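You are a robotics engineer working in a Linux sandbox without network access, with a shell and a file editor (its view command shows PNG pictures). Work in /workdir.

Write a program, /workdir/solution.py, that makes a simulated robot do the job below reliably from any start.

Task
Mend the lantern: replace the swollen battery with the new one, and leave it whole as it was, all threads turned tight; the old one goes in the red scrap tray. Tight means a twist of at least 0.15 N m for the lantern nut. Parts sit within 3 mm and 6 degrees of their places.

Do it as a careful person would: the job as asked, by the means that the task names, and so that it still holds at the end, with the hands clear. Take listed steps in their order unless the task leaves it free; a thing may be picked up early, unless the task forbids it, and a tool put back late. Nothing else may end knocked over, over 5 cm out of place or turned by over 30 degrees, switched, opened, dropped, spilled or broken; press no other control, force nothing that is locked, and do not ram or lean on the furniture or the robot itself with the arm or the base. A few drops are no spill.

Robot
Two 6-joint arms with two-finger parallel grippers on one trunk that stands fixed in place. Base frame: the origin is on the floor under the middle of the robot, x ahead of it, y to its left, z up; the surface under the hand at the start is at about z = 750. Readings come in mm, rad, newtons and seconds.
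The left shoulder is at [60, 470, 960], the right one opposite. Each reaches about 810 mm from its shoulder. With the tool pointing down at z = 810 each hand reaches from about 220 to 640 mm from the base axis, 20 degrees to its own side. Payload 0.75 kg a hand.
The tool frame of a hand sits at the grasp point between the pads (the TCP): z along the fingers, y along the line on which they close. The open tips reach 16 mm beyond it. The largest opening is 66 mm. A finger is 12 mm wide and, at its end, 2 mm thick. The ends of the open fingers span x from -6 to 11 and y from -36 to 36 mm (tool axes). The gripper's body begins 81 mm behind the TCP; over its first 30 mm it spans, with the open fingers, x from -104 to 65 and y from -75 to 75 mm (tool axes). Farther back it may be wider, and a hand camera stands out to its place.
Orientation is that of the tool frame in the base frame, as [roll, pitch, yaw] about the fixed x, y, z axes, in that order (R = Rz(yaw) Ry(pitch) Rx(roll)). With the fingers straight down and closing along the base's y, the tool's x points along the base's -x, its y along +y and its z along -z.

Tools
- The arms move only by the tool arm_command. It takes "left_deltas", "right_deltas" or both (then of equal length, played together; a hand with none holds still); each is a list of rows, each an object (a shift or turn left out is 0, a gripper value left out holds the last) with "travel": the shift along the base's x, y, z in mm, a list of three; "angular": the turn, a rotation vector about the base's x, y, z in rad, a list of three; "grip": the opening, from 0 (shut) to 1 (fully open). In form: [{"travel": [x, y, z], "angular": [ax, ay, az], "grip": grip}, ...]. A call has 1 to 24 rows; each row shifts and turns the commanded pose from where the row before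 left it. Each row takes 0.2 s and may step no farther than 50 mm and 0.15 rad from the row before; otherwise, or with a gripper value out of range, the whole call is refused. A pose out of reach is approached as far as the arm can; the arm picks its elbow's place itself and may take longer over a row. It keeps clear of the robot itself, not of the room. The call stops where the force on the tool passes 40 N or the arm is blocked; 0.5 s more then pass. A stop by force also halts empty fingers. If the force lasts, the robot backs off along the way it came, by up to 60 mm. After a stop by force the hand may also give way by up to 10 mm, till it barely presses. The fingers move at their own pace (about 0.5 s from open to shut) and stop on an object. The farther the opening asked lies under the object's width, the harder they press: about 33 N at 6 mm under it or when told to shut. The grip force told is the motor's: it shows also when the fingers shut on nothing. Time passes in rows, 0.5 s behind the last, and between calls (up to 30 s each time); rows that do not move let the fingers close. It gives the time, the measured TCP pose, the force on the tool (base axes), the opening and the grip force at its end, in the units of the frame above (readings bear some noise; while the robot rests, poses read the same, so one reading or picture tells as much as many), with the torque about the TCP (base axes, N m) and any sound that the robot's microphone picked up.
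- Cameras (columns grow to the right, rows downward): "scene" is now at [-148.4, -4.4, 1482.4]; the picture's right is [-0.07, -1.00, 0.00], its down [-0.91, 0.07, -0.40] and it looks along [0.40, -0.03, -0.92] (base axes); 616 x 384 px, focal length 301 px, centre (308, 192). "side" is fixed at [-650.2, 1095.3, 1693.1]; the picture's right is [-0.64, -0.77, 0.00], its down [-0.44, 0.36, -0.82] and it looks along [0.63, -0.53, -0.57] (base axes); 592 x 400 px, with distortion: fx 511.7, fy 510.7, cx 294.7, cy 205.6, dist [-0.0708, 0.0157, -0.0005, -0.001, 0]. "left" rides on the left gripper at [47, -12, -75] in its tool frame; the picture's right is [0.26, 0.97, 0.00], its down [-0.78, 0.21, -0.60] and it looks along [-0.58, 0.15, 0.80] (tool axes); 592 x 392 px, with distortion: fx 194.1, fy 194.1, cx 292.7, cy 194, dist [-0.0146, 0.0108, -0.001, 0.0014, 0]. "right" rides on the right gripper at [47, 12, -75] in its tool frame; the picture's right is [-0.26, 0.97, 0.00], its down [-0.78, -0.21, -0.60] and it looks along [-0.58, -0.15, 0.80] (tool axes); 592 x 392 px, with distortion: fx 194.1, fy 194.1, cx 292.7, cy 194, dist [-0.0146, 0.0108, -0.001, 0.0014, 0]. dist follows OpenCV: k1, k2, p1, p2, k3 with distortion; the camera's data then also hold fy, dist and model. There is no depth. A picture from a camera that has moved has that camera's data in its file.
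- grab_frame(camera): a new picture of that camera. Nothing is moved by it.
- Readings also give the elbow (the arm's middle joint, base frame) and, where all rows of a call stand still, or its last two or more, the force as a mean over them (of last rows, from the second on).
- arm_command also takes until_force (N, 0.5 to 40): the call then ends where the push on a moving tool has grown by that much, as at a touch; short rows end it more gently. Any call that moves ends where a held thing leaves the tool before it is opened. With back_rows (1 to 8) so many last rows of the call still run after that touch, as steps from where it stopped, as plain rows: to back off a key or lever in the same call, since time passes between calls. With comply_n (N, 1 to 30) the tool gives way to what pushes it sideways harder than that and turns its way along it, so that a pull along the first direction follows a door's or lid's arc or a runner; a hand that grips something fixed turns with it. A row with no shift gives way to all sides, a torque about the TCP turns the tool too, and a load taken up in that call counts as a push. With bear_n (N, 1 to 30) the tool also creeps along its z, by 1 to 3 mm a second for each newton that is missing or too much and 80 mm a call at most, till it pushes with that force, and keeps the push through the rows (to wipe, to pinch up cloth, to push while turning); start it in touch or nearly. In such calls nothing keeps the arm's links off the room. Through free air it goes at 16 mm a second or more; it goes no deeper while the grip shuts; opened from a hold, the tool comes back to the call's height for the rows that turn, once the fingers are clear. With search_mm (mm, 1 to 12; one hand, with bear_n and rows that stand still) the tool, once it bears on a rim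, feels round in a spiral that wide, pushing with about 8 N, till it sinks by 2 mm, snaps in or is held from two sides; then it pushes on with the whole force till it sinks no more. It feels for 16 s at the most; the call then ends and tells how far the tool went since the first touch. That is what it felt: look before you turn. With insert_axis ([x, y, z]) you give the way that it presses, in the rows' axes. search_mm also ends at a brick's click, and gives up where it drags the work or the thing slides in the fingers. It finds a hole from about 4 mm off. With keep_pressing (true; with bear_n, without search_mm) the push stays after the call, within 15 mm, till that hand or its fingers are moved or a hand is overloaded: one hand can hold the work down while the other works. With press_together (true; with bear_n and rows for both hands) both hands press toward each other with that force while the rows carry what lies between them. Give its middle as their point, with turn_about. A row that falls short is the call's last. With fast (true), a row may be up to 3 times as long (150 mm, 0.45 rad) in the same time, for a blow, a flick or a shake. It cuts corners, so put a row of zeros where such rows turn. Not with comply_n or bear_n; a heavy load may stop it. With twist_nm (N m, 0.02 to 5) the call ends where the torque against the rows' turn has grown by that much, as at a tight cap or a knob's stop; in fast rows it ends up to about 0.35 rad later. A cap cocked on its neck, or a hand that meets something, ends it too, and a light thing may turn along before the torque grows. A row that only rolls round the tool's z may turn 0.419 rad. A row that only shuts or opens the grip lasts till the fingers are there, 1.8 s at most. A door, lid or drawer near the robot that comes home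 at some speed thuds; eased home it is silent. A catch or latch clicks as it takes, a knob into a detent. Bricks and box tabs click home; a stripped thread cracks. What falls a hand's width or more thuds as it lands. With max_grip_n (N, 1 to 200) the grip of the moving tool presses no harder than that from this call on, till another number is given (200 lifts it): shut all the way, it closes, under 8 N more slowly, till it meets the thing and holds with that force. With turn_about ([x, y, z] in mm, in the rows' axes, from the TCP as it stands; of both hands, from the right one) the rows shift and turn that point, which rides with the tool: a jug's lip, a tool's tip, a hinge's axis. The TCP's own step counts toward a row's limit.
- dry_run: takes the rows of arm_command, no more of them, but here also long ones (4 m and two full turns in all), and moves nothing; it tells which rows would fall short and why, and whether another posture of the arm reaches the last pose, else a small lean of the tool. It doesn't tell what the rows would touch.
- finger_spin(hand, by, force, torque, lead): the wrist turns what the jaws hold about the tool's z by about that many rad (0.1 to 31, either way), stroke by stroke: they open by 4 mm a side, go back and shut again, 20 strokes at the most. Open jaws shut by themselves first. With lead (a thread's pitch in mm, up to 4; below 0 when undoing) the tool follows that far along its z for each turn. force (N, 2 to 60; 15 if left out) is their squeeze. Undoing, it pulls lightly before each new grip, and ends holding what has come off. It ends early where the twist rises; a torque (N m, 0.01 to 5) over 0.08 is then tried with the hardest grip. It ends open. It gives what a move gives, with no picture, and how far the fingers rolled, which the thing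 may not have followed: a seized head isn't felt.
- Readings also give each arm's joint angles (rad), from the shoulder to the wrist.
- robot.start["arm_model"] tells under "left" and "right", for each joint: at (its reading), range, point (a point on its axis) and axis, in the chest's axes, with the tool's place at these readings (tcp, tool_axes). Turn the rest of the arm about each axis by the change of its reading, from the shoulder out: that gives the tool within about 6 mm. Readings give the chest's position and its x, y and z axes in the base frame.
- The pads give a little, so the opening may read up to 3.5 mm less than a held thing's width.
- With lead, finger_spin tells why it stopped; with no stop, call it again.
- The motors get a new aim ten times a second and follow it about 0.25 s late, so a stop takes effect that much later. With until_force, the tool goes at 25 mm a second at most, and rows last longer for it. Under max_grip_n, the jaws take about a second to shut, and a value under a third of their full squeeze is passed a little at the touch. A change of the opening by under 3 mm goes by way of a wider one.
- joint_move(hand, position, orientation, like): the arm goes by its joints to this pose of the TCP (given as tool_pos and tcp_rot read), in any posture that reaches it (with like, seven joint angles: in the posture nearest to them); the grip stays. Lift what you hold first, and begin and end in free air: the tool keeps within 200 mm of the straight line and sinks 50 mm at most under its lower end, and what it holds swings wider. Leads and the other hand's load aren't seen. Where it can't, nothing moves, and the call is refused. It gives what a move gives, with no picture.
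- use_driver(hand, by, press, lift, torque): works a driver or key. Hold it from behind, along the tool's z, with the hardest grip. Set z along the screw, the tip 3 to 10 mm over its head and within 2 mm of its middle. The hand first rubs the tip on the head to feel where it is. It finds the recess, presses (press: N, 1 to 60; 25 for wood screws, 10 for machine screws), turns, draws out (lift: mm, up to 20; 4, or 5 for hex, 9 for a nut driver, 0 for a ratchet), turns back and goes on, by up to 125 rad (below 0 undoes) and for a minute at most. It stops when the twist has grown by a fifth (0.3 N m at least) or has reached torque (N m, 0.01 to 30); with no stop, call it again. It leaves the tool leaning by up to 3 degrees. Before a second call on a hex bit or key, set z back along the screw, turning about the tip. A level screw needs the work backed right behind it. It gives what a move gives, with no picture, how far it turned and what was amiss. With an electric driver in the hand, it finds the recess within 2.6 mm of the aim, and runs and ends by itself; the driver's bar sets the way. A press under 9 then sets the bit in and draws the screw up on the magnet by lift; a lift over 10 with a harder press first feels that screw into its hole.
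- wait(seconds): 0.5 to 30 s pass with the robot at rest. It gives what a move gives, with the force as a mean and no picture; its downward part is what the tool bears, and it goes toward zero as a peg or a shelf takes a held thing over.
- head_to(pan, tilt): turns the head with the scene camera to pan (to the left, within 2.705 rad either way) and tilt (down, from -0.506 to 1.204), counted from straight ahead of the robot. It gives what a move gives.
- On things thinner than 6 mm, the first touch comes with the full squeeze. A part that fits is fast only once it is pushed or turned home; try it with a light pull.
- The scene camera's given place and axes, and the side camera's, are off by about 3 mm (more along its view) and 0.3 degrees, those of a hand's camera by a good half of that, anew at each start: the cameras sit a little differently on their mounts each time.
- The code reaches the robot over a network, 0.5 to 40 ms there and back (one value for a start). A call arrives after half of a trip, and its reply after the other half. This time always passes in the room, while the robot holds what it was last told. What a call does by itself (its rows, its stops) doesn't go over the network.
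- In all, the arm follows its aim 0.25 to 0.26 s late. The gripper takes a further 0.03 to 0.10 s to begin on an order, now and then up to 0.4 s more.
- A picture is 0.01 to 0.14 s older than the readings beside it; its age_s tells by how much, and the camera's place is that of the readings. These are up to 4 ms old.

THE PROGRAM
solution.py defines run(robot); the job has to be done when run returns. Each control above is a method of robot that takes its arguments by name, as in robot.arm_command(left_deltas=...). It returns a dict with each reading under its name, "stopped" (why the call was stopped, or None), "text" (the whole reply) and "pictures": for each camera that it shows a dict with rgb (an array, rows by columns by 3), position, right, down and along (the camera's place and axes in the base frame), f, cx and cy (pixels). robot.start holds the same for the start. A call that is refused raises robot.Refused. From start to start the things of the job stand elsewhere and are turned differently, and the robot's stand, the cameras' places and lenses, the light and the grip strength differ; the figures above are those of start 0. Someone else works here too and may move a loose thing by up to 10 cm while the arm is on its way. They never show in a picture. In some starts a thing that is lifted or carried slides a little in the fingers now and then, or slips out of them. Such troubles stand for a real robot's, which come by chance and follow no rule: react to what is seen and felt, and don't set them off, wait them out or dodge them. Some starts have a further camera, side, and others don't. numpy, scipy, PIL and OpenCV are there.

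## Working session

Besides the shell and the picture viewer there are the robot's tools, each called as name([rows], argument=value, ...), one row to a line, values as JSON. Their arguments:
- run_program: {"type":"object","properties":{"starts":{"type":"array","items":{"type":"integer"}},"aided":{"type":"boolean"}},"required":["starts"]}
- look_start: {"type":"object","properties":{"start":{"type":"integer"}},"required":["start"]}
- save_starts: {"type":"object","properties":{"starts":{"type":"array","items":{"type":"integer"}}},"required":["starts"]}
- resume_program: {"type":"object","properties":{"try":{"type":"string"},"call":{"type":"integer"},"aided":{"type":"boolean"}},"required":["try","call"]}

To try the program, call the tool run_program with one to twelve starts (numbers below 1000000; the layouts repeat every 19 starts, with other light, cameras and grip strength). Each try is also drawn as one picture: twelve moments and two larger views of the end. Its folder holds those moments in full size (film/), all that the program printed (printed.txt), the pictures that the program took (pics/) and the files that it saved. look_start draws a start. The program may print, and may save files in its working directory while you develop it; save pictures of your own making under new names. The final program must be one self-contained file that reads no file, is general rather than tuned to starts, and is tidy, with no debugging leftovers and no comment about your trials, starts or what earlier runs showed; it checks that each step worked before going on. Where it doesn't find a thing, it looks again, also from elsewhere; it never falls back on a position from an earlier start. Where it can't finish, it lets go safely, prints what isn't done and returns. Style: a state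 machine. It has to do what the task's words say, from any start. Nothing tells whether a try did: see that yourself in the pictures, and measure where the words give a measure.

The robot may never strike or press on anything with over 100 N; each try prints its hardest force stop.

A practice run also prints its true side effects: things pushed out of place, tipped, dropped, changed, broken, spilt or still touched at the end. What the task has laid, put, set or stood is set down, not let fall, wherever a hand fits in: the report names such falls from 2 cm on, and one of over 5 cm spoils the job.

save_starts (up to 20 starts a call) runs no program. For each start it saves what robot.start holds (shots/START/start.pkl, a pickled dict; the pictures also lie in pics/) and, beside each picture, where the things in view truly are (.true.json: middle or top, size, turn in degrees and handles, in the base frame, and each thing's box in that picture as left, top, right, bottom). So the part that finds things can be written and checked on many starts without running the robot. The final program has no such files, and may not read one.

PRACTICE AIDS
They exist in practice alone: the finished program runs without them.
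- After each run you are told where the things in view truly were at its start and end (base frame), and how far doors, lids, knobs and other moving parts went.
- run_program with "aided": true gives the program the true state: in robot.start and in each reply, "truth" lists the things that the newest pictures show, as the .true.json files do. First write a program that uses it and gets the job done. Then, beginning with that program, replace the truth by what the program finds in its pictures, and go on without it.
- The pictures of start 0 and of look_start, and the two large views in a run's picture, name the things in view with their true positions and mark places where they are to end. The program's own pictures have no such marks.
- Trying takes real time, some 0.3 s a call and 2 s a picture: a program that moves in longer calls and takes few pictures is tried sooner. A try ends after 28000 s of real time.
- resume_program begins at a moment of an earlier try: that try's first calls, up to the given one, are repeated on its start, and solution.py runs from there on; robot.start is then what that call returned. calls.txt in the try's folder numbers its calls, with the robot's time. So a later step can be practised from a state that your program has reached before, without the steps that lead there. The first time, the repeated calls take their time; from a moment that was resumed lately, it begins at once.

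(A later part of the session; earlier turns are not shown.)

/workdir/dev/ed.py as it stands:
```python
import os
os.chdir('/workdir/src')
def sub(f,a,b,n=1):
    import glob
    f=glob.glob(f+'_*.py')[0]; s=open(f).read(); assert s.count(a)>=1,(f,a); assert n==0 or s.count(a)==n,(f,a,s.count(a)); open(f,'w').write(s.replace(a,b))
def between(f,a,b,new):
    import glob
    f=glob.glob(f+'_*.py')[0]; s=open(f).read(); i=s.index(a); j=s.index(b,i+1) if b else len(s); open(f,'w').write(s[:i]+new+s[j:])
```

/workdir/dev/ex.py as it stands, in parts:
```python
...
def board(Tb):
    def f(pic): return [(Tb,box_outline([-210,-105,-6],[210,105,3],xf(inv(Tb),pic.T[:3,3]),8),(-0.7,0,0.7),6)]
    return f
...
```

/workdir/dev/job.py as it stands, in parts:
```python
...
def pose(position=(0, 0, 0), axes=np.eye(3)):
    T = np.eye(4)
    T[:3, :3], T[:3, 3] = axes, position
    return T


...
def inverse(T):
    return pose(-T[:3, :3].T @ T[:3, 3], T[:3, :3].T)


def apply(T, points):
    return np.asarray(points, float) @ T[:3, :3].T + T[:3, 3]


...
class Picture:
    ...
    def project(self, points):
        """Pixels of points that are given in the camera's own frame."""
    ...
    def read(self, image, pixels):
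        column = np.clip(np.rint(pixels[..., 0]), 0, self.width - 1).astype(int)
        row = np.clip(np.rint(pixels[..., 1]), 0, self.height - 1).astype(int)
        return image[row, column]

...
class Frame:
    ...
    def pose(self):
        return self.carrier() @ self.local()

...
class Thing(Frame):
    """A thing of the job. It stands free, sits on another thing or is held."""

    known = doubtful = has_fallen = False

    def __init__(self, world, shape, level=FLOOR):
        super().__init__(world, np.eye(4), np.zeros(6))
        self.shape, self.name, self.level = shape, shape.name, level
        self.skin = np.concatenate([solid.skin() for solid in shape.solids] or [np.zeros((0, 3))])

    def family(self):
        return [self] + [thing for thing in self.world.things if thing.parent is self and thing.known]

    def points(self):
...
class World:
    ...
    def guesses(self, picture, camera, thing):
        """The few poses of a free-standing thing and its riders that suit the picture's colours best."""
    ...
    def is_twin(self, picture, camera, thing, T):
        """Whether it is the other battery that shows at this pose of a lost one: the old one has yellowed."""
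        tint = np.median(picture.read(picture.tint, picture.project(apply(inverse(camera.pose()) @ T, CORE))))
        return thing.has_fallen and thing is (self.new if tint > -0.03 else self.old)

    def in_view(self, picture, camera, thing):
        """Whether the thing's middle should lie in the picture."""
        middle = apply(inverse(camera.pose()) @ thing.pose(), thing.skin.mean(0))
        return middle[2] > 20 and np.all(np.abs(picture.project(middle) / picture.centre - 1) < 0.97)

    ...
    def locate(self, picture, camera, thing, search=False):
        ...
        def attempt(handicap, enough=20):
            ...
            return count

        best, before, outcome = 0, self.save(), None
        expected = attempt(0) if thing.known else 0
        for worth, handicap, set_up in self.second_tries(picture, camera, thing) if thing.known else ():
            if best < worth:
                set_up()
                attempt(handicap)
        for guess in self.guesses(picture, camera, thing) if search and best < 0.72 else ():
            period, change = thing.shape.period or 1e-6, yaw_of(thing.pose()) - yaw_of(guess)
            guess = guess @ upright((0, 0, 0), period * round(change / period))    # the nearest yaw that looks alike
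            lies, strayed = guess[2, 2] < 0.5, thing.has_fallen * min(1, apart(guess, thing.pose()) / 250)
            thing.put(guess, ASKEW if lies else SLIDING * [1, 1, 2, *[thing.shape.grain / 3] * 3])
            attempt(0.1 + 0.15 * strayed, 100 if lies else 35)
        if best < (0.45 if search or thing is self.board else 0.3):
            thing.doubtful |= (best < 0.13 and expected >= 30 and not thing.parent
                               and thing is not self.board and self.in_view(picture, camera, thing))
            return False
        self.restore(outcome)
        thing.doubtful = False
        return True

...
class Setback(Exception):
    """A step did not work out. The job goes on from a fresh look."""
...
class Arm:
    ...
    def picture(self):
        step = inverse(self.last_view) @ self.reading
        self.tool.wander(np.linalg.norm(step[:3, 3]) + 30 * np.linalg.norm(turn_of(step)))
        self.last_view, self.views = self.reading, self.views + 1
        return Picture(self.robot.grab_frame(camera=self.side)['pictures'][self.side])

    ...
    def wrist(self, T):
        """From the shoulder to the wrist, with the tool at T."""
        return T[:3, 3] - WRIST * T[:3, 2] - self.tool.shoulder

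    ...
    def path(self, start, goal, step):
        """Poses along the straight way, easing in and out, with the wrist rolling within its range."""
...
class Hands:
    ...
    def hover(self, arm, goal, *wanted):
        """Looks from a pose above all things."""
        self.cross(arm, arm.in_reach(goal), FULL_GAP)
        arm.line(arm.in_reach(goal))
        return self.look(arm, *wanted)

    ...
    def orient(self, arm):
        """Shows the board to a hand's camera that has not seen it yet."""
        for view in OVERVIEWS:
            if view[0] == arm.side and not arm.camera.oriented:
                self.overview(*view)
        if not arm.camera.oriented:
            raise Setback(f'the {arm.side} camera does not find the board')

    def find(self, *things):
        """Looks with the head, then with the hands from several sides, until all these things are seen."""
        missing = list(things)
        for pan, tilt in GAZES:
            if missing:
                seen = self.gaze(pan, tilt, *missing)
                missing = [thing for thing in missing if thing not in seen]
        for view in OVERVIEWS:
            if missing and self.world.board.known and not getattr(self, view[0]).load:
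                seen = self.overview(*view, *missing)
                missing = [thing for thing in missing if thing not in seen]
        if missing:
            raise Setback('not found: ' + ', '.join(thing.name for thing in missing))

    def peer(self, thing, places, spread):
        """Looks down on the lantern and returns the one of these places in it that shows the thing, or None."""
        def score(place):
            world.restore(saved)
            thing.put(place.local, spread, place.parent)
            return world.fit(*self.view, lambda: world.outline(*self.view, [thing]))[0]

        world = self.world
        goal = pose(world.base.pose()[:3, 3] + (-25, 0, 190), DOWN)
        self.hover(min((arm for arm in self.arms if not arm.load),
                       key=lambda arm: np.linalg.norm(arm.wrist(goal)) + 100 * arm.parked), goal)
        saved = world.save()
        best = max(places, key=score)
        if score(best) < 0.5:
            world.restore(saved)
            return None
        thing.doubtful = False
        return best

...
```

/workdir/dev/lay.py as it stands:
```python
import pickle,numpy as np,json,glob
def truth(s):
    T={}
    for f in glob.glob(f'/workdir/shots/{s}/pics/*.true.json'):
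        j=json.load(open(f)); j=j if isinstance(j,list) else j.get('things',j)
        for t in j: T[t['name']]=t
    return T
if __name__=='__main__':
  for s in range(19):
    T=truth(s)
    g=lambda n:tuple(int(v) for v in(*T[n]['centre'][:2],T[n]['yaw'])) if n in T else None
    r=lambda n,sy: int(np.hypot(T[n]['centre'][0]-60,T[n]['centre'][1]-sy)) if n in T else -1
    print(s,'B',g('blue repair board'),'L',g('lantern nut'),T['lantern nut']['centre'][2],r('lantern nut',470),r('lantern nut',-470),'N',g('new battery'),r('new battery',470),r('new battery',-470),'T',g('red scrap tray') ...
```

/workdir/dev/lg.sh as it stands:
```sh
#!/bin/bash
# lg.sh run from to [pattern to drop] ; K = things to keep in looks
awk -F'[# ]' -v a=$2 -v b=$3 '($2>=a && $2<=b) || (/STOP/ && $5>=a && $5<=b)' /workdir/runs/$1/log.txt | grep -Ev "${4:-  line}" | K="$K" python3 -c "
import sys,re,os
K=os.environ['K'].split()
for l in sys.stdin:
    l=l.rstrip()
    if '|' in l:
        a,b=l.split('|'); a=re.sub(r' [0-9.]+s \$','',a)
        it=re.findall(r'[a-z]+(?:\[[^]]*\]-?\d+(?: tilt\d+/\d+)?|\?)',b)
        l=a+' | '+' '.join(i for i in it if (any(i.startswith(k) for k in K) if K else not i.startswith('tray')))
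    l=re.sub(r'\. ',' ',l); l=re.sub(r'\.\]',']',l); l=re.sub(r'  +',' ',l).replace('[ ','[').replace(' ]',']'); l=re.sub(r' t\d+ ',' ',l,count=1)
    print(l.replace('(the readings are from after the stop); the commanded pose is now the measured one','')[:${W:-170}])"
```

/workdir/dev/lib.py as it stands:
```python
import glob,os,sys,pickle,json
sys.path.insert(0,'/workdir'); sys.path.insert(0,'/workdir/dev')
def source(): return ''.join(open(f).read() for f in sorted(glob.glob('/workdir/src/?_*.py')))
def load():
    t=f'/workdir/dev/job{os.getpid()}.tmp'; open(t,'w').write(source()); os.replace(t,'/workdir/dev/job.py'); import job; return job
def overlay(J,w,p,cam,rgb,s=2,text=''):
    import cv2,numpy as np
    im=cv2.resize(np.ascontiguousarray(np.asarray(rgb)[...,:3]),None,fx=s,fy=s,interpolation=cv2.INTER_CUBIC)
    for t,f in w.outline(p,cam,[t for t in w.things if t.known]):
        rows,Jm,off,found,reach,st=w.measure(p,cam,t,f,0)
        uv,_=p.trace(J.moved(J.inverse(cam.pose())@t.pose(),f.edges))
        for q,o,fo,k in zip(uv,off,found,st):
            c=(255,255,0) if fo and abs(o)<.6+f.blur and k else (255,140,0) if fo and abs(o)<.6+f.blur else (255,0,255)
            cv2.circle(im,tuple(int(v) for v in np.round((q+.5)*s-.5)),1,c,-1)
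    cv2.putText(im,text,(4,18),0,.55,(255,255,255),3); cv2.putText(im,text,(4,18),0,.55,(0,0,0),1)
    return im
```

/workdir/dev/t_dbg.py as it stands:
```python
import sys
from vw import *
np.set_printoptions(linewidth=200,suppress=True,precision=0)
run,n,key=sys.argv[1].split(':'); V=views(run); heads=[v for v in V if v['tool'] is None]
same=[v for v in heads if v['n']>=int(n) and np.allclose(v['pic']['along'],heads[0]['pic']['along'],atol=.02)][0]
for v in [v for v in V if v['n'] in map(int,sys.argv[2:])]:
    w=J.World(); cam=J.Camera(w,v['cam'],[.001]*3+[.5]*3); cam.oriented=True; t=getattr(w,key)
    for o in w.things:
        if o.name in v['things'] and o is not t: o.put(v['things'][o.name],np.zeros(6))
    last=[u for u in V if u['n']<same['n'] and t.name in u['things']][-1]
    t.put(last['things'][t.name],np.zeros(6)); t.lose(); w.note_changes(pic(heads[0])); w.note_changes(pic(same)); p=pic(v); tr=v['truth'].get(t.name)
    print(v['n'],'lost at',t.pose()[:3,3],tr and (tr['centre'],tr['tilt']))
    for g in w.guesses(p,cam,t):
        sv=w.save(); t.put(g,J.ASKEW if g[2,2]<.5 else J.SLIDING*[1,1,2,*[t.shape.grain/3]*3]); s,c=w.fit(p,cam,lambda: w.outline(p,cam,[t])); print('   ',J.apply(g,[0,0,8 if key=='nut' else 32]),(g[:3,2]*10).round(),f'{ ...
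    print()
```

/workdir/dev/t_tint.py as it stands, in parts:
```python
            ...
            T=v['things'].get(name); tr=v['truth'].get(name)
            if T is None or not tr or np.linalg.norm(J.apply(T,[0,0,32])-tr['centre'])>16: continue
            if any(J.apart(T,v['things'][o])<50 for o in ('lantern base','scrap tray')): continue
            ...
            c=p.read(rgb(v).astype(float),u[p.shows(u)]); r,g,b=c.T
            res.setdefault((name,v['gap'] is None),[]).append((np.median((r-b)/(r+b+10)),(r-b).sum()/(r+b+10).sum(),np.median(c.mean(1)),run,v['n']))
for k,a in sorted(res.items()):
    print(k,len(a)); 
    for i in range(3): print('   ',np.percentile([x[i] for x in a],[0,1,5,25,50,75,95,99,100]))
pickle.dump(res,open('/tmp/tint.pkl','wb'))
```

View /workdir/v/a.png

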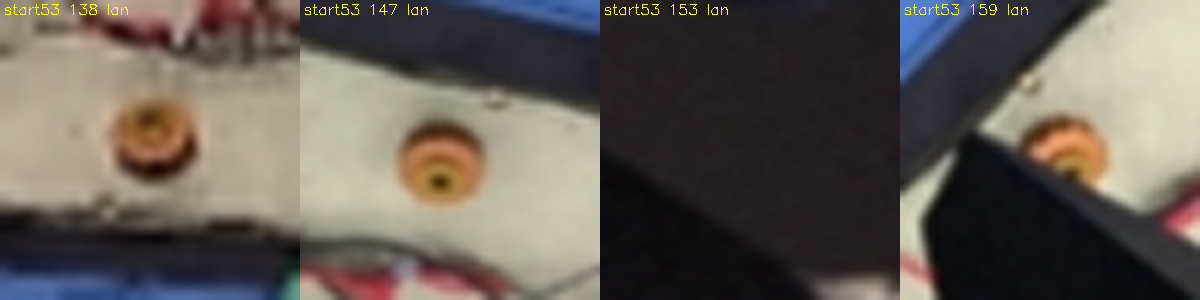

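```bash
cd /workdir/dev; python - <<'E'
from ed import *
sub('d',"tint = np.median(picture.read(picture.tint,","tint = np.mean(picture.read(picture.tint,")
sub('d',"if tint > -0.03 else","if tint > -0.02 else")
sub('d',"""    known = doubtful = has_fallen = False
""","""    known = doubtful = has_fallen = False
    hint = None    # where the last search saw something like it, though not well enough
""")
sub('d',"""            attempt(0.1 + 0.15 * strayed, 100 if lies else 35)
""","""            attempt(0.1 + 0.05 * strayed, 100 if lies else 35)
""")
sub('d',"""        for guess in self.guesses(picture, camera, thing) if search and best < 0.72 else ():
""","""        guesses = self.guesses(picture, camera, thing) if search and best < 0.72 else []
        thing.hint = apply(guesses[0], thing.shape.marks[0][0]) if guesses else None
        for guess in guesses:
""")
between('g',"""    def find(self, *things):""","""    def peer(self""",'''    def look_down(self, point, *wanted):
        """Looks down on a point of the work place with the free hand that is best placed for it."""
        goal = pose((point[0] - 25, min(point[1], self.world.board.pose()[1, 3] + 150), FLOOR + 190), DOWN)
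        arm = min((arm for arm in self.arms if not arm.load),
                  key=lambda arm: np.linalg.norm(arm.wrist(goal)) + 100 * arm.parked)
        self.orient(arm)
        return self.hover(arm, goal, *wanted)

    def find(self, *things):
        """Looks with the head, then with the hands from several sides, until all these things are seen."""
        looks = [partial(self.gaze, *way) for way in GAZES]
        looks += [partial(self.overview, *view) for view in OVERVIEWS if not getattr(self, view[0]).load]
        missing = list(things)
        for look in looks:
            if missing and (self.world.board.known or look.func == self.gaze):
                seen = look(*missing)
                for thing in missing:
                    if thing not in seen and thing.has_fallen and thing.hint is not None:
                        seen += self.look_down(thing.hint, thing)
                missing = [thing for thing in missing if thing not in seen]
        if missing:
            raise Setback('not found: ' + ', '.join(thing.name for thing in missing))

''')
sub('g',"""        goal = pose(world.base.pose()[:3, 3] + (-25, 0, 190), DOWN)
        self.hover(min((arm for arm in self.arms if not arm.load),
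                       key=lambda arm: np.linalg.norm(arm.wrist(goal)) + 100 * arm.parked), goal)
""","""        self.look_down(world.base.pose()[:3, 3])
""")
s=open('t_tint.py').read()
s=s.replace("(np.median((r-b)/(r+b+10)),","(np.mean((r-b)/(r+b+10)),").replace("(name,v['gap'] is None)","(name,v['gap'] is None,bool(T[2,2]<.5))").replace("range(3)","range(1)")
s=s.replace("            if T is None or not tr or","            if T is not None and tr and tr['tilt']>70 and v['gap'] is None and run=='027_start26': print(v['n'],end=' ')\n            if T is None or not tr or")
open('t_tint.py','w').write(s)
E
export OMP_NUM_THREADS=1; python t_tint.py;  python t_dbg.py 027_start26:296:new 300 304 306;  python - <<'E'
import sys; sys.path.insert(0,'/workdir/dev')
from vw import *
from lay import truth
for s in range(19):
    T=truth(s); print(s, round(T['lantern nut']['centre'][1]-T['blue repair board']['centre'][1]),end='; ')
E
```

```text
('new battery', False) 971
    [-0.41 -0.36 -0.32 -0.23 -0.16 -0.1   0.01  0.16  0.52]
    [-0.34 -0.33 -0.27 -0.2  -0.13 -0.07  0.05  0.16  0.49]
    [ 12.33  25.28  38.67  59.83  83.   109.25 153.   175.27 254.33]
('new battery', True) 128
    [-0.39 -0.37 -0.26 -0.18 -0.16 -0.13 -0.1  -0.06 -0.05]
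    [-0.31 -0.24 -0.18 -0.13 -0.05 -0.03 -0.01  0.04  0.06]
    [ 19.5   20.05  20.67  40.58  82.33  97.71 124.09 131.13 135.33]
('swollen battery', False) 247
    [-0.04 -0.03 -0.03  0.    0.03  0.06  0.08  0.1   0.13]
    [-0.03 -0.02 -0.01  0.02  0.05  0.06  0.09  0.11  0.13]
    [ 23.17  27.2   36.87  71.92 100.   149.58 190.57 195.94 204.67]
('swollen battery', True) 11
    [0.01 0.01 0.01 0.02 0.02 0.02 0.06 0.07 0.07]
    [-0.01 -0.01 -0.01  0.01  0.01  0.02  0.05  0.06  0.06]
    [ 41.33  41.4   41.67  60.33 224.67 225.17 226.33 226.6  226.67]
300 lost at [501. 256. 776.] ([583.0, 225.0, 761.0], 90)
    [587. 226. 761.] [-2. 10.  0.] 0.85 65    [587. 226. 761.] [-2. 10.  0.] 0.81 65
304 lost at [501. 256. 776.] ([583.0, 225.0, 761.0], 90)

306 lost at [501. 256. 776.] ([583.0, 225.0, 761.0], 90)
    [587. 223. 761.] [-2. 10.  0.] 0.82 65    [590. 226. 761.] [-2. 10.  0.] 0.83 65    [586. 222. 761.] [ 7. -7.  0.] 0.52 65
0 -12; 1 12; 2 -45; 3 118; 4 26; Traceback (most recent call last):
  File "<stdin>", line 45, in <module>
FileNotFoundError: [Errno 2] No such file or directory: 't_tint.py'
Traceback (most recent call last):
  File "<stdin>", line 5, in <module>
KeyError: 'blue repair board'
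```

```bash
cd /workdir/dev; python - <<'E'
from ed import *
between('d','''        """Whether it is the other battery that shows''','''    def in_view(self''','''        """Whether it is the other loose battery that shows at this pose of a lost one: the old one has yellowed."""
        tint = np.mean(picture.read(picture.tint, picture.project(apply(inverse(camera.pose()) @ T, CORE))))
        are_loose = all(not battery.parent for battery in (self.old, self.new)) and self.old.was_out
        return are_loose and thing.has_fallen and thing is (self.new if tint > -0.025 else self.old)

''')
sub('d',"""        are_loose = all(not battery.parent for battery in (self.old, self.new)) and self.old.was_out
        return are_loose and thing.has_fallen and thing is (self.new if tint > -0.025 else self.old)
""","""        are_loose = all(not each.parent and (each.known or each.has_fallen) for each in (self.old, self.new))
        return are_loose and thing.has_fallen and thing is (self.new if tint > -0.025 else self.old)
""")
E
cd /workdir/dev; python - <<'E'
s=open('/workdir/dev/t_tint.py').read()
s=s.replace("(np.median((r-b)/(r+b+10)),","(np.mean((r-b)/(r+b+10)),").replace("(name,v['gap'] is None)","(name,v['gap'] is None,bool(T[2,2]<.5))").replace("range(3)","range(1)")
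open('/workdir/dev/t_tint.py','w').write(s)
E
OMP_NUM_THREADS=1 python t_tint.py; grep "look" ../runs/027_start47/log.txt | awk -F'[# ]' '$2>=330&&$2<=409' | cut -c1-20 | tr '\n' ' '; K="new" W=150 ./lg.sh 027_start47 334 409 | head -60
```

```text
('new battery', False, False) 954
    [-0.37 -0.33 -0.3  -0.23 -0.18 -0.12 -0.01  0.09  0.49]
('new battery', False, True) 17
    [-0.12 -0.11 -0.08 -0.07 -0.06 -0.05  0.01  0.02  0.02]
('new battery', True, False) 125
    [-0.38 -0.37 -0.25 -0.17 -0.16 -0.12 -0.1  -0.07 -0.06]
('new battery', True, True) 3
    [-0.2  -0.2  -0.2  -0.18 -0.16 -0.16 -0.16 -0.16 -0.16]
('swollen battery', False, False) 211
    [-0.04 -0.03 -0.02  0.01  0.04  0.06  0.09  0.1   0.12]
('swollen battery', False, True) 36
    [0.05 0.05 0.05 0.06 0.06 0.06 0.06 0.06 0.06]
('swollen battery', True, False) 5
    [0.01 0.01 0.01 0.01 0.03 0.04 0.07 0.07 0.08]
('swollen battery', True, True) 6
    [0.01 0.01 0.01 0.01 0.01 0.01 0.01 0.01 0.01]
#330 t484   look r [ #337 t490   look r [ #344 t496   look r [ #356 t511   look r [ #363 t517   look r [ #370 t523   look r [ #377 t528   look r [ #386 t537   look r [ #388 t545   look r [ #394 t552   look r [ #398 t557   look r [ #401 t564   look r [ #409 t575   look hea #337 look r [388.9 -157.7 821.2] y67.3 t22.0 g43.2 | new[6.6 5.4 -1.6]-177 tilt90/91
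#344 look r [388.1 -157.7 820.2] y67.4 t22.3 g43.2 | new[6.6 5.4 -1.6]-177 tilt90/91
#355 lower 22.0..0.0 -> -6.2
#356 look r [389.7 -159.1 779] y66.7 t22.2 g43.2 | new[6.5 5.4 -1.4]-178 tilt90/91
#363 look r [389.3 -158 778.8] y66.8 t22.2 g43.2 | new[6.5 5.4 -1.3]-178 tilt90/91
#370 look r [389.2 -157.7 778.4] y66.9 t22.2 g43.2 | new[6.5 5.4 -1.3]-178 tilt90/91
#377 look r [389.3 -157.7 778.1] y66.8 t22.3 g43.2 | new[6.5 5.4 -1.2]-178 tilt90/91
#384 grip 0 -> 21.2
#386 look r [384.2 -172.2 803.4] y64.4 t21.2 g21.2 | new[7 6 0.2]-178 tilt89/87
#386 plan new battery ('right', 'lean -1.15', '[360.4 -18.9 773] y0.1 t90.0') 2.3s
#388 look r [351.5 -59.8 803.8] y-94.0 t21.8 g21.2 | new[6.1 6.1 1.4]-179 tilt89/89
#393 lower 12.1..-10.0 -> 0.7
#394 look r [356.2 -55.5 778.5] y-93.9 t22.0 g21.2 | new[5.4 6.5 1.3]180 tilt90/90
#394 seated new battery [-2.9 -10.6 1.2] -3.6
#396 grip 43 -> 43.2
#398 look r [349.4 -77.4 823.5] y-100.4 t19.3 g43.2 | new[5.1 6.1 0]-180 tilt90/90
#398 plan new battery ('right', 'lean 0.80', '[370.6 -49.9 756] y-134.9 t0.0') 0.4s
#401 look r [347.6 -101.2 825.9] y48.6 t35.6 g43.2 | new[5.2 6.6 0]1 tilt90/90
#401 SETBACK fit_new_battery Setback('the goal has moved')
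#401 RECOVER
#403 grip 43.2 -> 43.2
#409 look head | new[3.9 4.9 0]-0 tilt90/90
#409 STATE fit_new_battery
#409 plan new battery ('right', 'lean 0.80', '[370.4 -49.9 756] y45.1 t0.0') 0.5s
```

```bash
cd /workdir; ls; ls runs | tail -20; wc -l src/*; cat src/a_geom* src/b_picture* src/c_shapes*
```

```text
dev
pics
runs
shots
solution.py
src
src_v1
src_v2
src_v3
src_v4
src_v5
start0
tools.py
v
019_start17
020_start17
021_start17
022_start101
022_start102
023_start38
023_start40
023_start42
023_start45
023_start49
023_start53
024_start40
025_start40
026_start40
027_start26
027_start30
027_start36
027_start42
027_start44
027_start47
  182 src/a_geom.py
  105 src/b_picture.py
  111 src/c_shapes.py
  354 src/d_world.py
  242 src/e_arm.py
  179 src/f_plan.py
  315 src/g_hands.py
  350 src/h_job.py
 1838 total
"""Mend the lantern: swap its swollen battery for the new one and close it again.

The arms' readings are only roughly true, so one Kalman filter keeps the arms' errors, the cameras'
mounts and the poses of all things, and every picture corrects it by the edges of known shapes.
A state machine takes the lantern apart, changes the battery and puts it together again.
Lengths are in mm, angles in rad, poses are 4 x 4 matrices in the robot's base frame.
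"""
from collections import Counter, namedtuple
from contextlib import suppress
from functools import partial

import cv2
import numpy as np
from scipy.ndimage import gaussian_filter1d
from scipy.spatial import ConvexHull, cKDTree
from scipy.spatial.transform import Rotation

# ---------------------------------------------------------------------------------------- geometry

X, Y, Z = np.eye(3)
DOWN = np.diag([-1.0, 1.0, -1.0])


def unit(v):
    return v / np.maximum(np.linalg.norm(v, axis=-1, keepdims=True), 1e-12)


def wrap(angle):
    return (angle + np.pi) % (2 * np.pi) - np.pi


def turn(vector):
    return cv2.Rodrigues(np.asarray(vector, float))[0]


def turn_of(matrix):
    return Rotation.from_matrix(matrix[:3, :3]).as_rotvec()


def pose(position=(0, 0, 0), axes=np.eye(3)):
    T = np.eye(4)
    T[:3, :3], T[:3, 3] = axes, position
    return T


def upright(position, yaw=0.0):
    return pose(position, turn(Z * yaw))


def inverse(T):
    return pose(-T[:3, :3].T @ T[:3, 3], T[:3, :3].T)


def apply(T, points):
    return np.asarray(points, float) @ T[:3, :3].T + T[:3, 3]


def shifted(T, by):
    return pose(T[:3, 3] + by, T[:3, :3])


def raised(T, by):
    return shifted(T, Z * by)


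def yaw_of(T):
    return np.arctan2(T[1, 0] - T[0, 1], T[0, 0] + T[1, 1])


def apart(A, B):
    """Level distance between two poses."""
    return np.linalg.norm(A[:2, 3] - B[:2, 3])


def angle_between(A, B):
    return np.linalg.norm(turn_of(A @ inverse(B)))


def nearest_rotation(matrix):
    u, _, v = np.linalg.svd(matrix)
    return u @ v


class Block:
    """A box, or the upright cylinder that fills it."""

    def __init__(self, low, high, is_round=False):
        self.low, self.high, self.is_round = np.array(low, float), np.array(high, float), is_round
        self.middle, self.half = (self.low + self.high) / 2, (self.high - self.low) / 2

    def distance(self, points):
        d = np.abs(points - self.middle)
        if self.is_round:
            d = np.column_stack([np.hypot(d[:, 0], d[:, 1]) - self.half[0], d[:, 2] - self.half[2]])
        else:
            d = d - self.half
        return np.linalg.norm(np.maximum(d, 0), axis=1) + np.minimum(d.max(1), 0)

    def entry(self, eye, points):
        """Where each sight line enters the block (0 at the eye, 1 at the point), or infinity."""
        ray = points - eye
        ray = np.where(np.abs(ray) < 1e-9, 1e-9, ray)
        a, b = (self.low - eye) / ray, (self.high - eye) / ray
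        near, far = np.minimum(a, b), np.maximum(a, b)
        if self.is_round:
            off, square = eye[:2] - self.middle[:2], (ray[:, :2] ** 2).sum(1)
            mid = -ray[:, :2] @ off / square
            room = mid ** 2 - (off @ off - self.half[0] ** 2) / square
            half = np.sign(room) * np.sqrt(np.abs(room))
            near[:, :2], far[:, :2] = (mid - half)[:, None], (mid + half)[:, None]
        near, far = near.max(1), far.min(1)
        return np.where((near < far) & (far > 0), near, np.inf)

    def skin(self, step=9.0):
        """Points spread over the block's surface."""
        counts = np.ceil(2 * self.half / step).astype(int) + 1
        grid = np.stack(np.meshgrid(*[np.linspace(-1, 1, n) for n in counts]), -1).reshape(-1, 3)
        grid = grid[np.abs(grid).max(1) > 0.999]
        if self.is_round:
            grid[:, :2] = unit(grid[:, :2]) * np.abs(grid[:, :2]).max(1, keepdims=True)
        return self.middle + grid * self.half


def room(solids, T, points):
    """The least distance between these solids at pose T and the points."""
    local = apply(inverse(T), points)
    local = local[np.abs(local[:, :2]).max(1) < 135]
    return min(solid.distance(local).min(initial=100) for solid in solids)


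def box(half_x, half_y, bottom, top):
    return Block((-half_x, -half_y, bottom), (half_x, half_y, top))


def drum(radius, bottom, top):
    return Block((-radius, -radius, bottom), (radius, radius, top), is_round=True)


# Edges are rows of five vectors: a point, the edge's direction, the way out of the shape, and the
# normals of the two faces that meet there. An edge shows where just one of them faces the eye.

def line(a, b, out, face, other_face=(0, 0, 0), step=3.0):
    a, b = np.array(a, float), np.array(b, float)
    count = max(3, round(np.linalg.norm(b - a) / step))
    share = (np.arange(count)[:, None] + 1) / (count + 1)
    rest = np.array([unit(b - a), out, face, other_face], float)
    return np.concatenate([(a + (b - a) * share)[:, None], np.tile(rest, (count, 1, 1))], 1)


def box_outline(block, step=3.0):
    lines = []
    for k in range(3):
        along, u, v = np.roll(np.eye(3), -k, 0)
        for m, n in ((u, v), (u, -v), (-u, v), (-u, -v)):
            corner = block.middle + (m + n) * block.half
            lines.append(line(corner - along * block.half, corner + along * block.half, m + n, m, n, step))
    return np.concatenate(lines)


def ring(radius, height, face=Z, wall=False, count=36):
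    angle = np.arange(count) * 2 * np.pi / count
    out = np.column_stack([np.cos(angle), np.sin(angle), 0 * angle])
    face = np.tile(face, (count, 1))
    return np.stack([out * radius + Z * height, np.cross(Z, out), out + face * wall, face, out * wall], 1)


def drum_outline(radius, bottom, top, count=36):
    return np.concatenate([ring(radius, top, Z, True, count), ring(radius, bottom, -Z, True, count)])


def patch(middle, u, v):
    """The border of a flat rectangular mark with half sides u and v; it faces along u x v."""
    middle, u, v = np.array([middle, u, v], float)
    face = unit(np.cross(u, v))
    return np.concatenate([line(middle + a - b, middle + a + b, unit(a), face, step=2.0)
                           for a, b in ((u, v), (-u, v), (v, u), (-v, u))])


def moved(T, edges):
    edges = edges @ T[:3, :3].T
    edges[:, 0] += T[:3, 3]
    return edges


# ---------------------------------------------------------------------------------------- pictures

# A channel's least value on the colour that it tells, and its least fall at an edge: outright and as a share.
Channel = namedtuple('Channel', 'level step share', defaults=(0, 0.45))
CHANNELS = dict(green=Channel(5, 11), warm=Channel(22, 25), azure=Channel(35, 25), blue=Channel(25, 18),
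                light=Channel(50, 22, 0.2), dark=Channel(180), grey=Channel(68))


class Picture:
    """One camera picture, split into the colour channels that the shapes are told by."""

    def __init__(self, data):
        r, g, b = np.moveaxis(np.asarray(data['rgb'], np.float32)[..., :3], -1, 0)
        least, most = np.min([r, g, b], 0), np.max([r, g, b], 0)
        self.channels = dict(green=g - (r + b) / 2, warm=r - 0.6 * g - 0.4 * b, azure=b - r, blue=b - g,
                             light=(r + g + b) / 3, dark=255 - (r + g + b) / 3, grey=100 * (least + 5) / (most + 5))
        self.exposure = np.clip(cv2.dilate(most, np.ones((5, 5))) / 130, 0.35, 1)
        self.glare, self.tint = (least > 215) & (g > 240), (r - b) / (r + b + 10)
        self.height, self.width = r.shape
        self.given = pose(data['position'],
                          nearest_rotation(np.column_stack([data['right'], data['down'], data['along']])))
        self.focal = np.array([data['f'], data.get('fy', data['f'])])
        self.centre = np.array([data['cx'], data['cy']]) - 0.5
        self.distortion = np.array(data.get('dist', np.zeros(5)), float)
        self.open = np.zeros(r.shape, np.uint8)
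        self.open[3:-3, 3:-3] = 1

    def project(self, points):
        """Pixels of points that are given in the camera's own frame."""
        flat = np.clip(points[..., :2] / np.maximum(points[..., 2:], 1.0), -3, 3)
        x, y = flat[..., 0], flat[..., 1]
        k1, k2, p1, p2, k3 = self.distortion
        rr = x * x + y * y
        gain = 1 + rr * (k1 + rr * (k2 + rr * k3))
        bent = np.stack([x * gain + 2 * p1 * x * y + p2 * (rr + 2 * x * x),
                         y * gain + 2 * p2 * x * y + p1 * (rr + 2 * y * y)], -1)
        return bent * self.focal + self.centre

    def read(self, image, pixels):
        column = np.clip(np.rint(pixels[..., 0]), 0, self.width - 1).astype(int)
        row = np.clip(np.rint(pixels[..., 1]), 0, self.height - 1).astype(int)
        return image[row, column]

    def shows(self, pixels):
        return self.read(self.open, pixels) > 0

    def cover(self, points):
        """Marks what lies within the hull of these camera-frame points as hidden."""
        hull = cv2.convexHull(np.rint(self.project(points)).astype(np.int32))
        cv2.fillConvexPoly(self.open, hull, 0)
        cv2.polylines(self.open, [hull], True, 0, 5)

    def changes(self, earlier):
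        """The pixels near which this picture differs from an earlier one from the same place."""
        change = np.max([np.abs(cv2.blur(self.channels[name] - earlier.channels[name], (5, 5)))
                         for name in ('light', 'warm')], axis=0)
        return cv2.dilate(change, np.ones((9, 9))) > 30

    def trace(self, edges):
        """Pixels and outward pixel normals of camera-frame edges."""
        pixels = self.project(edges[..., 0, :])
        along = unit(self.project(edges[..., 0, :] + 0.05 * edges[..., 1, :]) - pixels)
        normals = along[..., ::-1] * [1, -1]
        out = self.project(edges[..., 0, :] + 0.05 * edges[..., 2, :]) - pixels
        return pixels, normals * np.where((out * normals).sum(-1, keepdims=True) < 0, -1, 1)

    def find_edges(self, feature, pixels, normals, reach):
        """How far along each normal the feature's colour step lies, and whether there is one."""
        offsets = np.arange(-np.ceil(reach.max()) - 3, np.ceil(reach.max()) + 3.1, 0.5)
        profile = 0
        for side in (-1, 0, 1):
            at = (pixels + side * normals[:, ::-1] * [1, -1])[:, None] + offsets[:, None] * normals[:, None]
            profile += cv2.remap(self.channels[feature.channel], at.astype(np.float32), None,
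                                 cv2.INTER_LINEAR, borderMode=cv2.BORDER_REPLICATE) / 3
        slope = -2 * gaussian_filter1d(profile, 1.2, axis=1, order=1)
        slope = feature.sign * slope if feature.sign else np.abs(slope)
        peak = (slope >= np.roll(slope, 1, 1)) & (slope > np.roll(slope, -1, 1))
        far = np.abs(offsets) / reach[:, None]
        merit = np.where(peak & (far <= 1), slope * np.exp(-0.5 * far ** 2), 0)
        rows, best = np.arange(len(pixels)), np.clip(merit.argmax(1), 1, len(offsets) - 2)
        a, b, c = (slope[rows, best + k] for k in (-1, 0, 1))
        found = (merit[rows, best] > 0) & (b > self.read(self.exposure, pixels) * CHANNELS[feature.channel].step / 4)
        return offsets[best] + 0.25 * (a - c) / np.minimum(a - 2 * b + c, -1e-6), found

    def has_step(self, feature, pixels, normals, span):
        """Whether the feature's colour lies `span` pixels to one side of each edge and not to the other."""
        image, step = self.channels[feature.channel], normals * ((feature.sign or 1) * span)[..., None]
        sides = self.read(image, pixels - step), self.read(image, pixels + step)
        low, high = sides[::-1] if feature.sign else np.sort(sides, axis=0)
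        channel, scale = CHANNELS[feature.channel], self.read(self.exposure, pixels - step)
        return (high > scale * channel.level) & (high - low > np.maximum(scale * channel.step, channel.share * high))

    def support(self, feature, T, shifts, grain):
        """How many of a feature's edges show and should show, at its camera-frame pose T plus each shift."""
        edges = np.repeat(moved(T, feature.edges)[None], len(shifts), 0).astype(np.float32)
        edges[:, :, 0] += shifts[:, None]
        facing = np.einsum('ijk,ijlk->ijl', edges[:, :, 0], edges[:, :, 3:]) < 0
        which, _ = chosen = np.nonzero(facing[..., 0] != facing[..., 1])
        edges = edges[chosen]
        pixels, normals = self.trace(edges)
        shown = self.shows(pixels)
        hit = self.has_step(feature, pixels, normals, np.maximum(0.8 * grain * self.focal[0] / edges[:, 0, 2], 1.3))
        return np.array([np.bincount(which, counted, len(shifts)) for counted in (shown & hit, shown)])


# ------------------------------------------------------------------------------------------ shapes

# A feature's channel is higher inside its edges than outside (sign 1), lower (-1) or either (0). `blur`
# is how well its edges are defined, in pixels. `against` names the only background that it shows on.
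Feature = namedtuple('Feature', 'edges channel sign blur against', defaults=(1, 0.4, None))

# Standard deviations of a pose: three turns, then three shifts, in the axes of what it rides on.
SLIDING = np.array([0, 0, 0.04, 3, 3, 0])
ASKEW = np.array([0.04, 0.04, 0.1, 3.5, 3.5, 2.5])
SEATED = np.array([0.002, 0.002, 0.008, 0.3, 0.3, 0.2])
GRIPPED = np.array([0.012, 0.04, 0.03, 1.5, 0.7, 1.5])

# The TCP's height over a thing's foot, the gaps when it is held and the gap when it is let go, the
# tool's yaws against the thing (the better ones first), the lean that gives its camera the best view,
# and how much the thing may shift as it is gripped.
Grip = namedtuple('Grip', 'height widths opening yaws lean play', defaults=(0.0, GRIPPED))

# A shape's origin is the middle of its foot. `marks` are points with the channel that is high there,
# `grain` the step for searching it and `period` the turn after which it looks the same (0: round).
# `falls` are the poses over the ground in which it may lie once it has toppled, each with its marks.
Shape = namedtuple('Shape', 'name solids features marks grain period grip falls', defaults=(None, ()))

TABLE, FLOOR = 750.0, 756.0    # heights of the table and of the repair board's floor
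ROD_TIP, RIM, LIP = 149.0, 50.0, 54.0    # heights on the lantern's base
LABEL = 37.5    # the height of a battery label's middle
CORE = np.mgrid[-5:6:5, -10:11:5, 8:55:5].reshape(3, -1).T    # points well within a battery
ALL_ROUND = np.arange(16) * np.pi / 8


def terminal(y, channel):
    return Feature(patch((0, y, 62.2), X * 8.4, Y * 5.3), channel)


def labels(x):
    faces = [patch((side * x, 0, LABEL), side * Y * 13.2, Z * 12.6) for side in (1, -1)]
    return Feature(np.concatenate(faces), 'light')


def walls(half, height):
    return [Block(way * (half - 2) - extent, way * (half - 2) + extent + Z * height)
            for way in (X, Y, -X, -Y) for extent in [half * (X + Y) - (half - 2) * np.abs(way)]]


def toppled(*half_widths):
    return [(pose((-31, 0, height), turn(Y * np.pi / 2) @ turn(Z * k * np.pi / 2)), [((0, 0, 31), 'grey')])
            for k, height in enumerate(half_widths * 2)]


BOARD = Shape('repair board', [], [Feature(box_outline(box(210, 105, -5.5, 3.8), 8), 'azure')],
              [((x, 0, 0), 'azure') for x in (-170, 170)], 12, np.pi)
TRAY = Shape('scrap tray', [box(60, 60, 0, 4), *walls(60, 30)],
             [Feature(box_outline(box(60, 60, 1.5, 29.5), 6), 'warm')], [((0, 0, 4), 'warm')], 7, np.pi / 2)
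BASE = Shape('lantern base', [box(50, 29, 0, RIM), box(46, 24.8, RIM, LIP), drum(3, RIM, ROD_TIP)],
             [Feature(box_outline(box(49.8, 29, 4.7, 50.7)), 'green', against='no green'),
              Feature(box_outline(box(46, 24.8, 50.7, LIP)), 'green', -1, 0.6, 'lantern base')],
             [((x, 0, RIM), 'green') for x in (-48, 48)], 3, np.pi)
DECK = Shape('lantern deck', [box(50, 29, 0, 24), drum(24.5, 24, 26.4), drum(11, 26, 78)],
             [Feature(box_outline(box(50, 29, 0, 24)), 'green', against='no green'),
              Feature(drum_outline(24.5, 24, 26.4), 'green', -1, 0.6),
              Feature(ring(3.7, 78, count=16), 'light', -1)],
             [((x, 0, 24), 'green') for x in (-40, 40)], 4, np.pi,
             Grip(72, [20], 38, [side * np.pi / 2 + skew for skew in (0, -0.3, 0.3) for side in (1, -1)], -0.4))
GLOBE = Shape('lantern globe', [drum(27.5, 0, 60), drum(29, 60, 65.4), drum(14, 65, 67.5)],
              [Feature(drum_outline(29, 60.3, 65.4, 48), 'green', against='no green'),
               Feature(ring(3.5, 68, count=16), 'green', -1)],
              [((x, 0, 67), 'green') for x in (-20, 20)], 3, 0, Grip(65, [55.5], 66, ALL_ROUND))
NUT = Shape('lantern nut', [drum(13.5, 0, 16)],
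            [Feature(drum_outline(13.1, 1.5, 16.4, 47), 'warm', blur=0.9),
             Feature(ring(3.1, 16, count=16), 'light', -1)],
            [((0, 8, 16), 'warm')], 2, 0, Grip(18.5, [26.5], 38, ALL_ROUND, 0.0, GRIPPED * [0.2, 0.1, 0, 1, 1, 1]))
NEW = Shape('new battery', [box(11, 17, 0, 62)],
            [Feature(box_outline(box(10.6, 16.6, 0, 61.8)), 'azure', -1, against=BOARD.name),
             Feature(box_outline(box(10.6, 16.6, 0, 61.8)), 'light', 0, against='table'),
             terminal(-10.1, 'warm'), terminal(10.1, 'blue'), labels(11.2)],
            [((0, -10.1, 62), 'warm'), ((0, 0, 8), 'dark')], 2.5, 2 * np.pi,
            Grip(67, [33, 22], 43, (0, np.pi, np.pi / 2, -np.pi / 2), -0.2), toppled(11, 17))
OLD = Shape('swollen battery', [box(9.5, 15.6, 0, 62), box(12.5, 14, 6, 56)],
            [Feature(box_outline(box(9.5, 15.6, 0, 62)), 'azure', -1, 0.9, BOARD.name),
             Feature(box_outline(box(9.5, 15.6, 0, 62)), 'warm', -1, 0.9, TRAY.name),
             Feature(box_outline(box(9.5, 15.6, 0, 62)), 'light', 0, 0.9, 'table'),
             terminal(-10.1, 'warm'), labels(12.9)],
            NEW.marks, 2.5, 2 * np.pi, NEW.grip, toppled(12.5, 15.6))


def finger_edges(gap):
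    """The straight parts of both fingers' outlines, as the hand's camera sees them."""
    h, lines = gap / 2, []
    for side in ([1, 1, 1], [1, -1, 1]):
        for a, b, out in (((9, h + 3.6, 13.6), (14, h + 14.6, -11), X),
                          ((-2.2, h + 0.3, 12.8), (-15.4, h + 3.95, -24), -Y),
                          ((9.5, h + 0.05, 16), (0, h, 16), -Y)):
            lines.append(line(a, b, out, -Z, step=2.0) * side)
    return np.concatenate(lines)


def finger_hulls(gap):
    """Points whose hull in the hand's camera covers one finger, for each finger."""
    points = np.array([(10.5, 0, 16), (-1, 0, 16), (9, 3, 16), (14.5, 16, -14), (-15.4, 4, -24), (-28, 7, -60),
                       (19, 28, -32), (19, 45, -36), (0, 50, -75), (-28, 50, -75)]) + Y * gap / 2
    return points, points * [1, -1, 1]


def gripper_solids(gap):
    solids = [Block((-104, -75, -260), (65, 75, -81)), Block((-16, -35, -81), (30, 35, -72)),
              Block((30, -35, -81), (65, 35, -68))]
    for low, high in (((-6, 0, 0), (12, 9, 16)), ((-14, 0, -20), (16, 20, 0)), ((-36, 0, -81), (28, 42, -20))):
        low, high = np.array([low, high]) + Y * gap / 2
        solids += [Block(low, high), Block((low[0], -high[1], low[2]), (high[0], -low[1], high[2]))]
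    return solids
```

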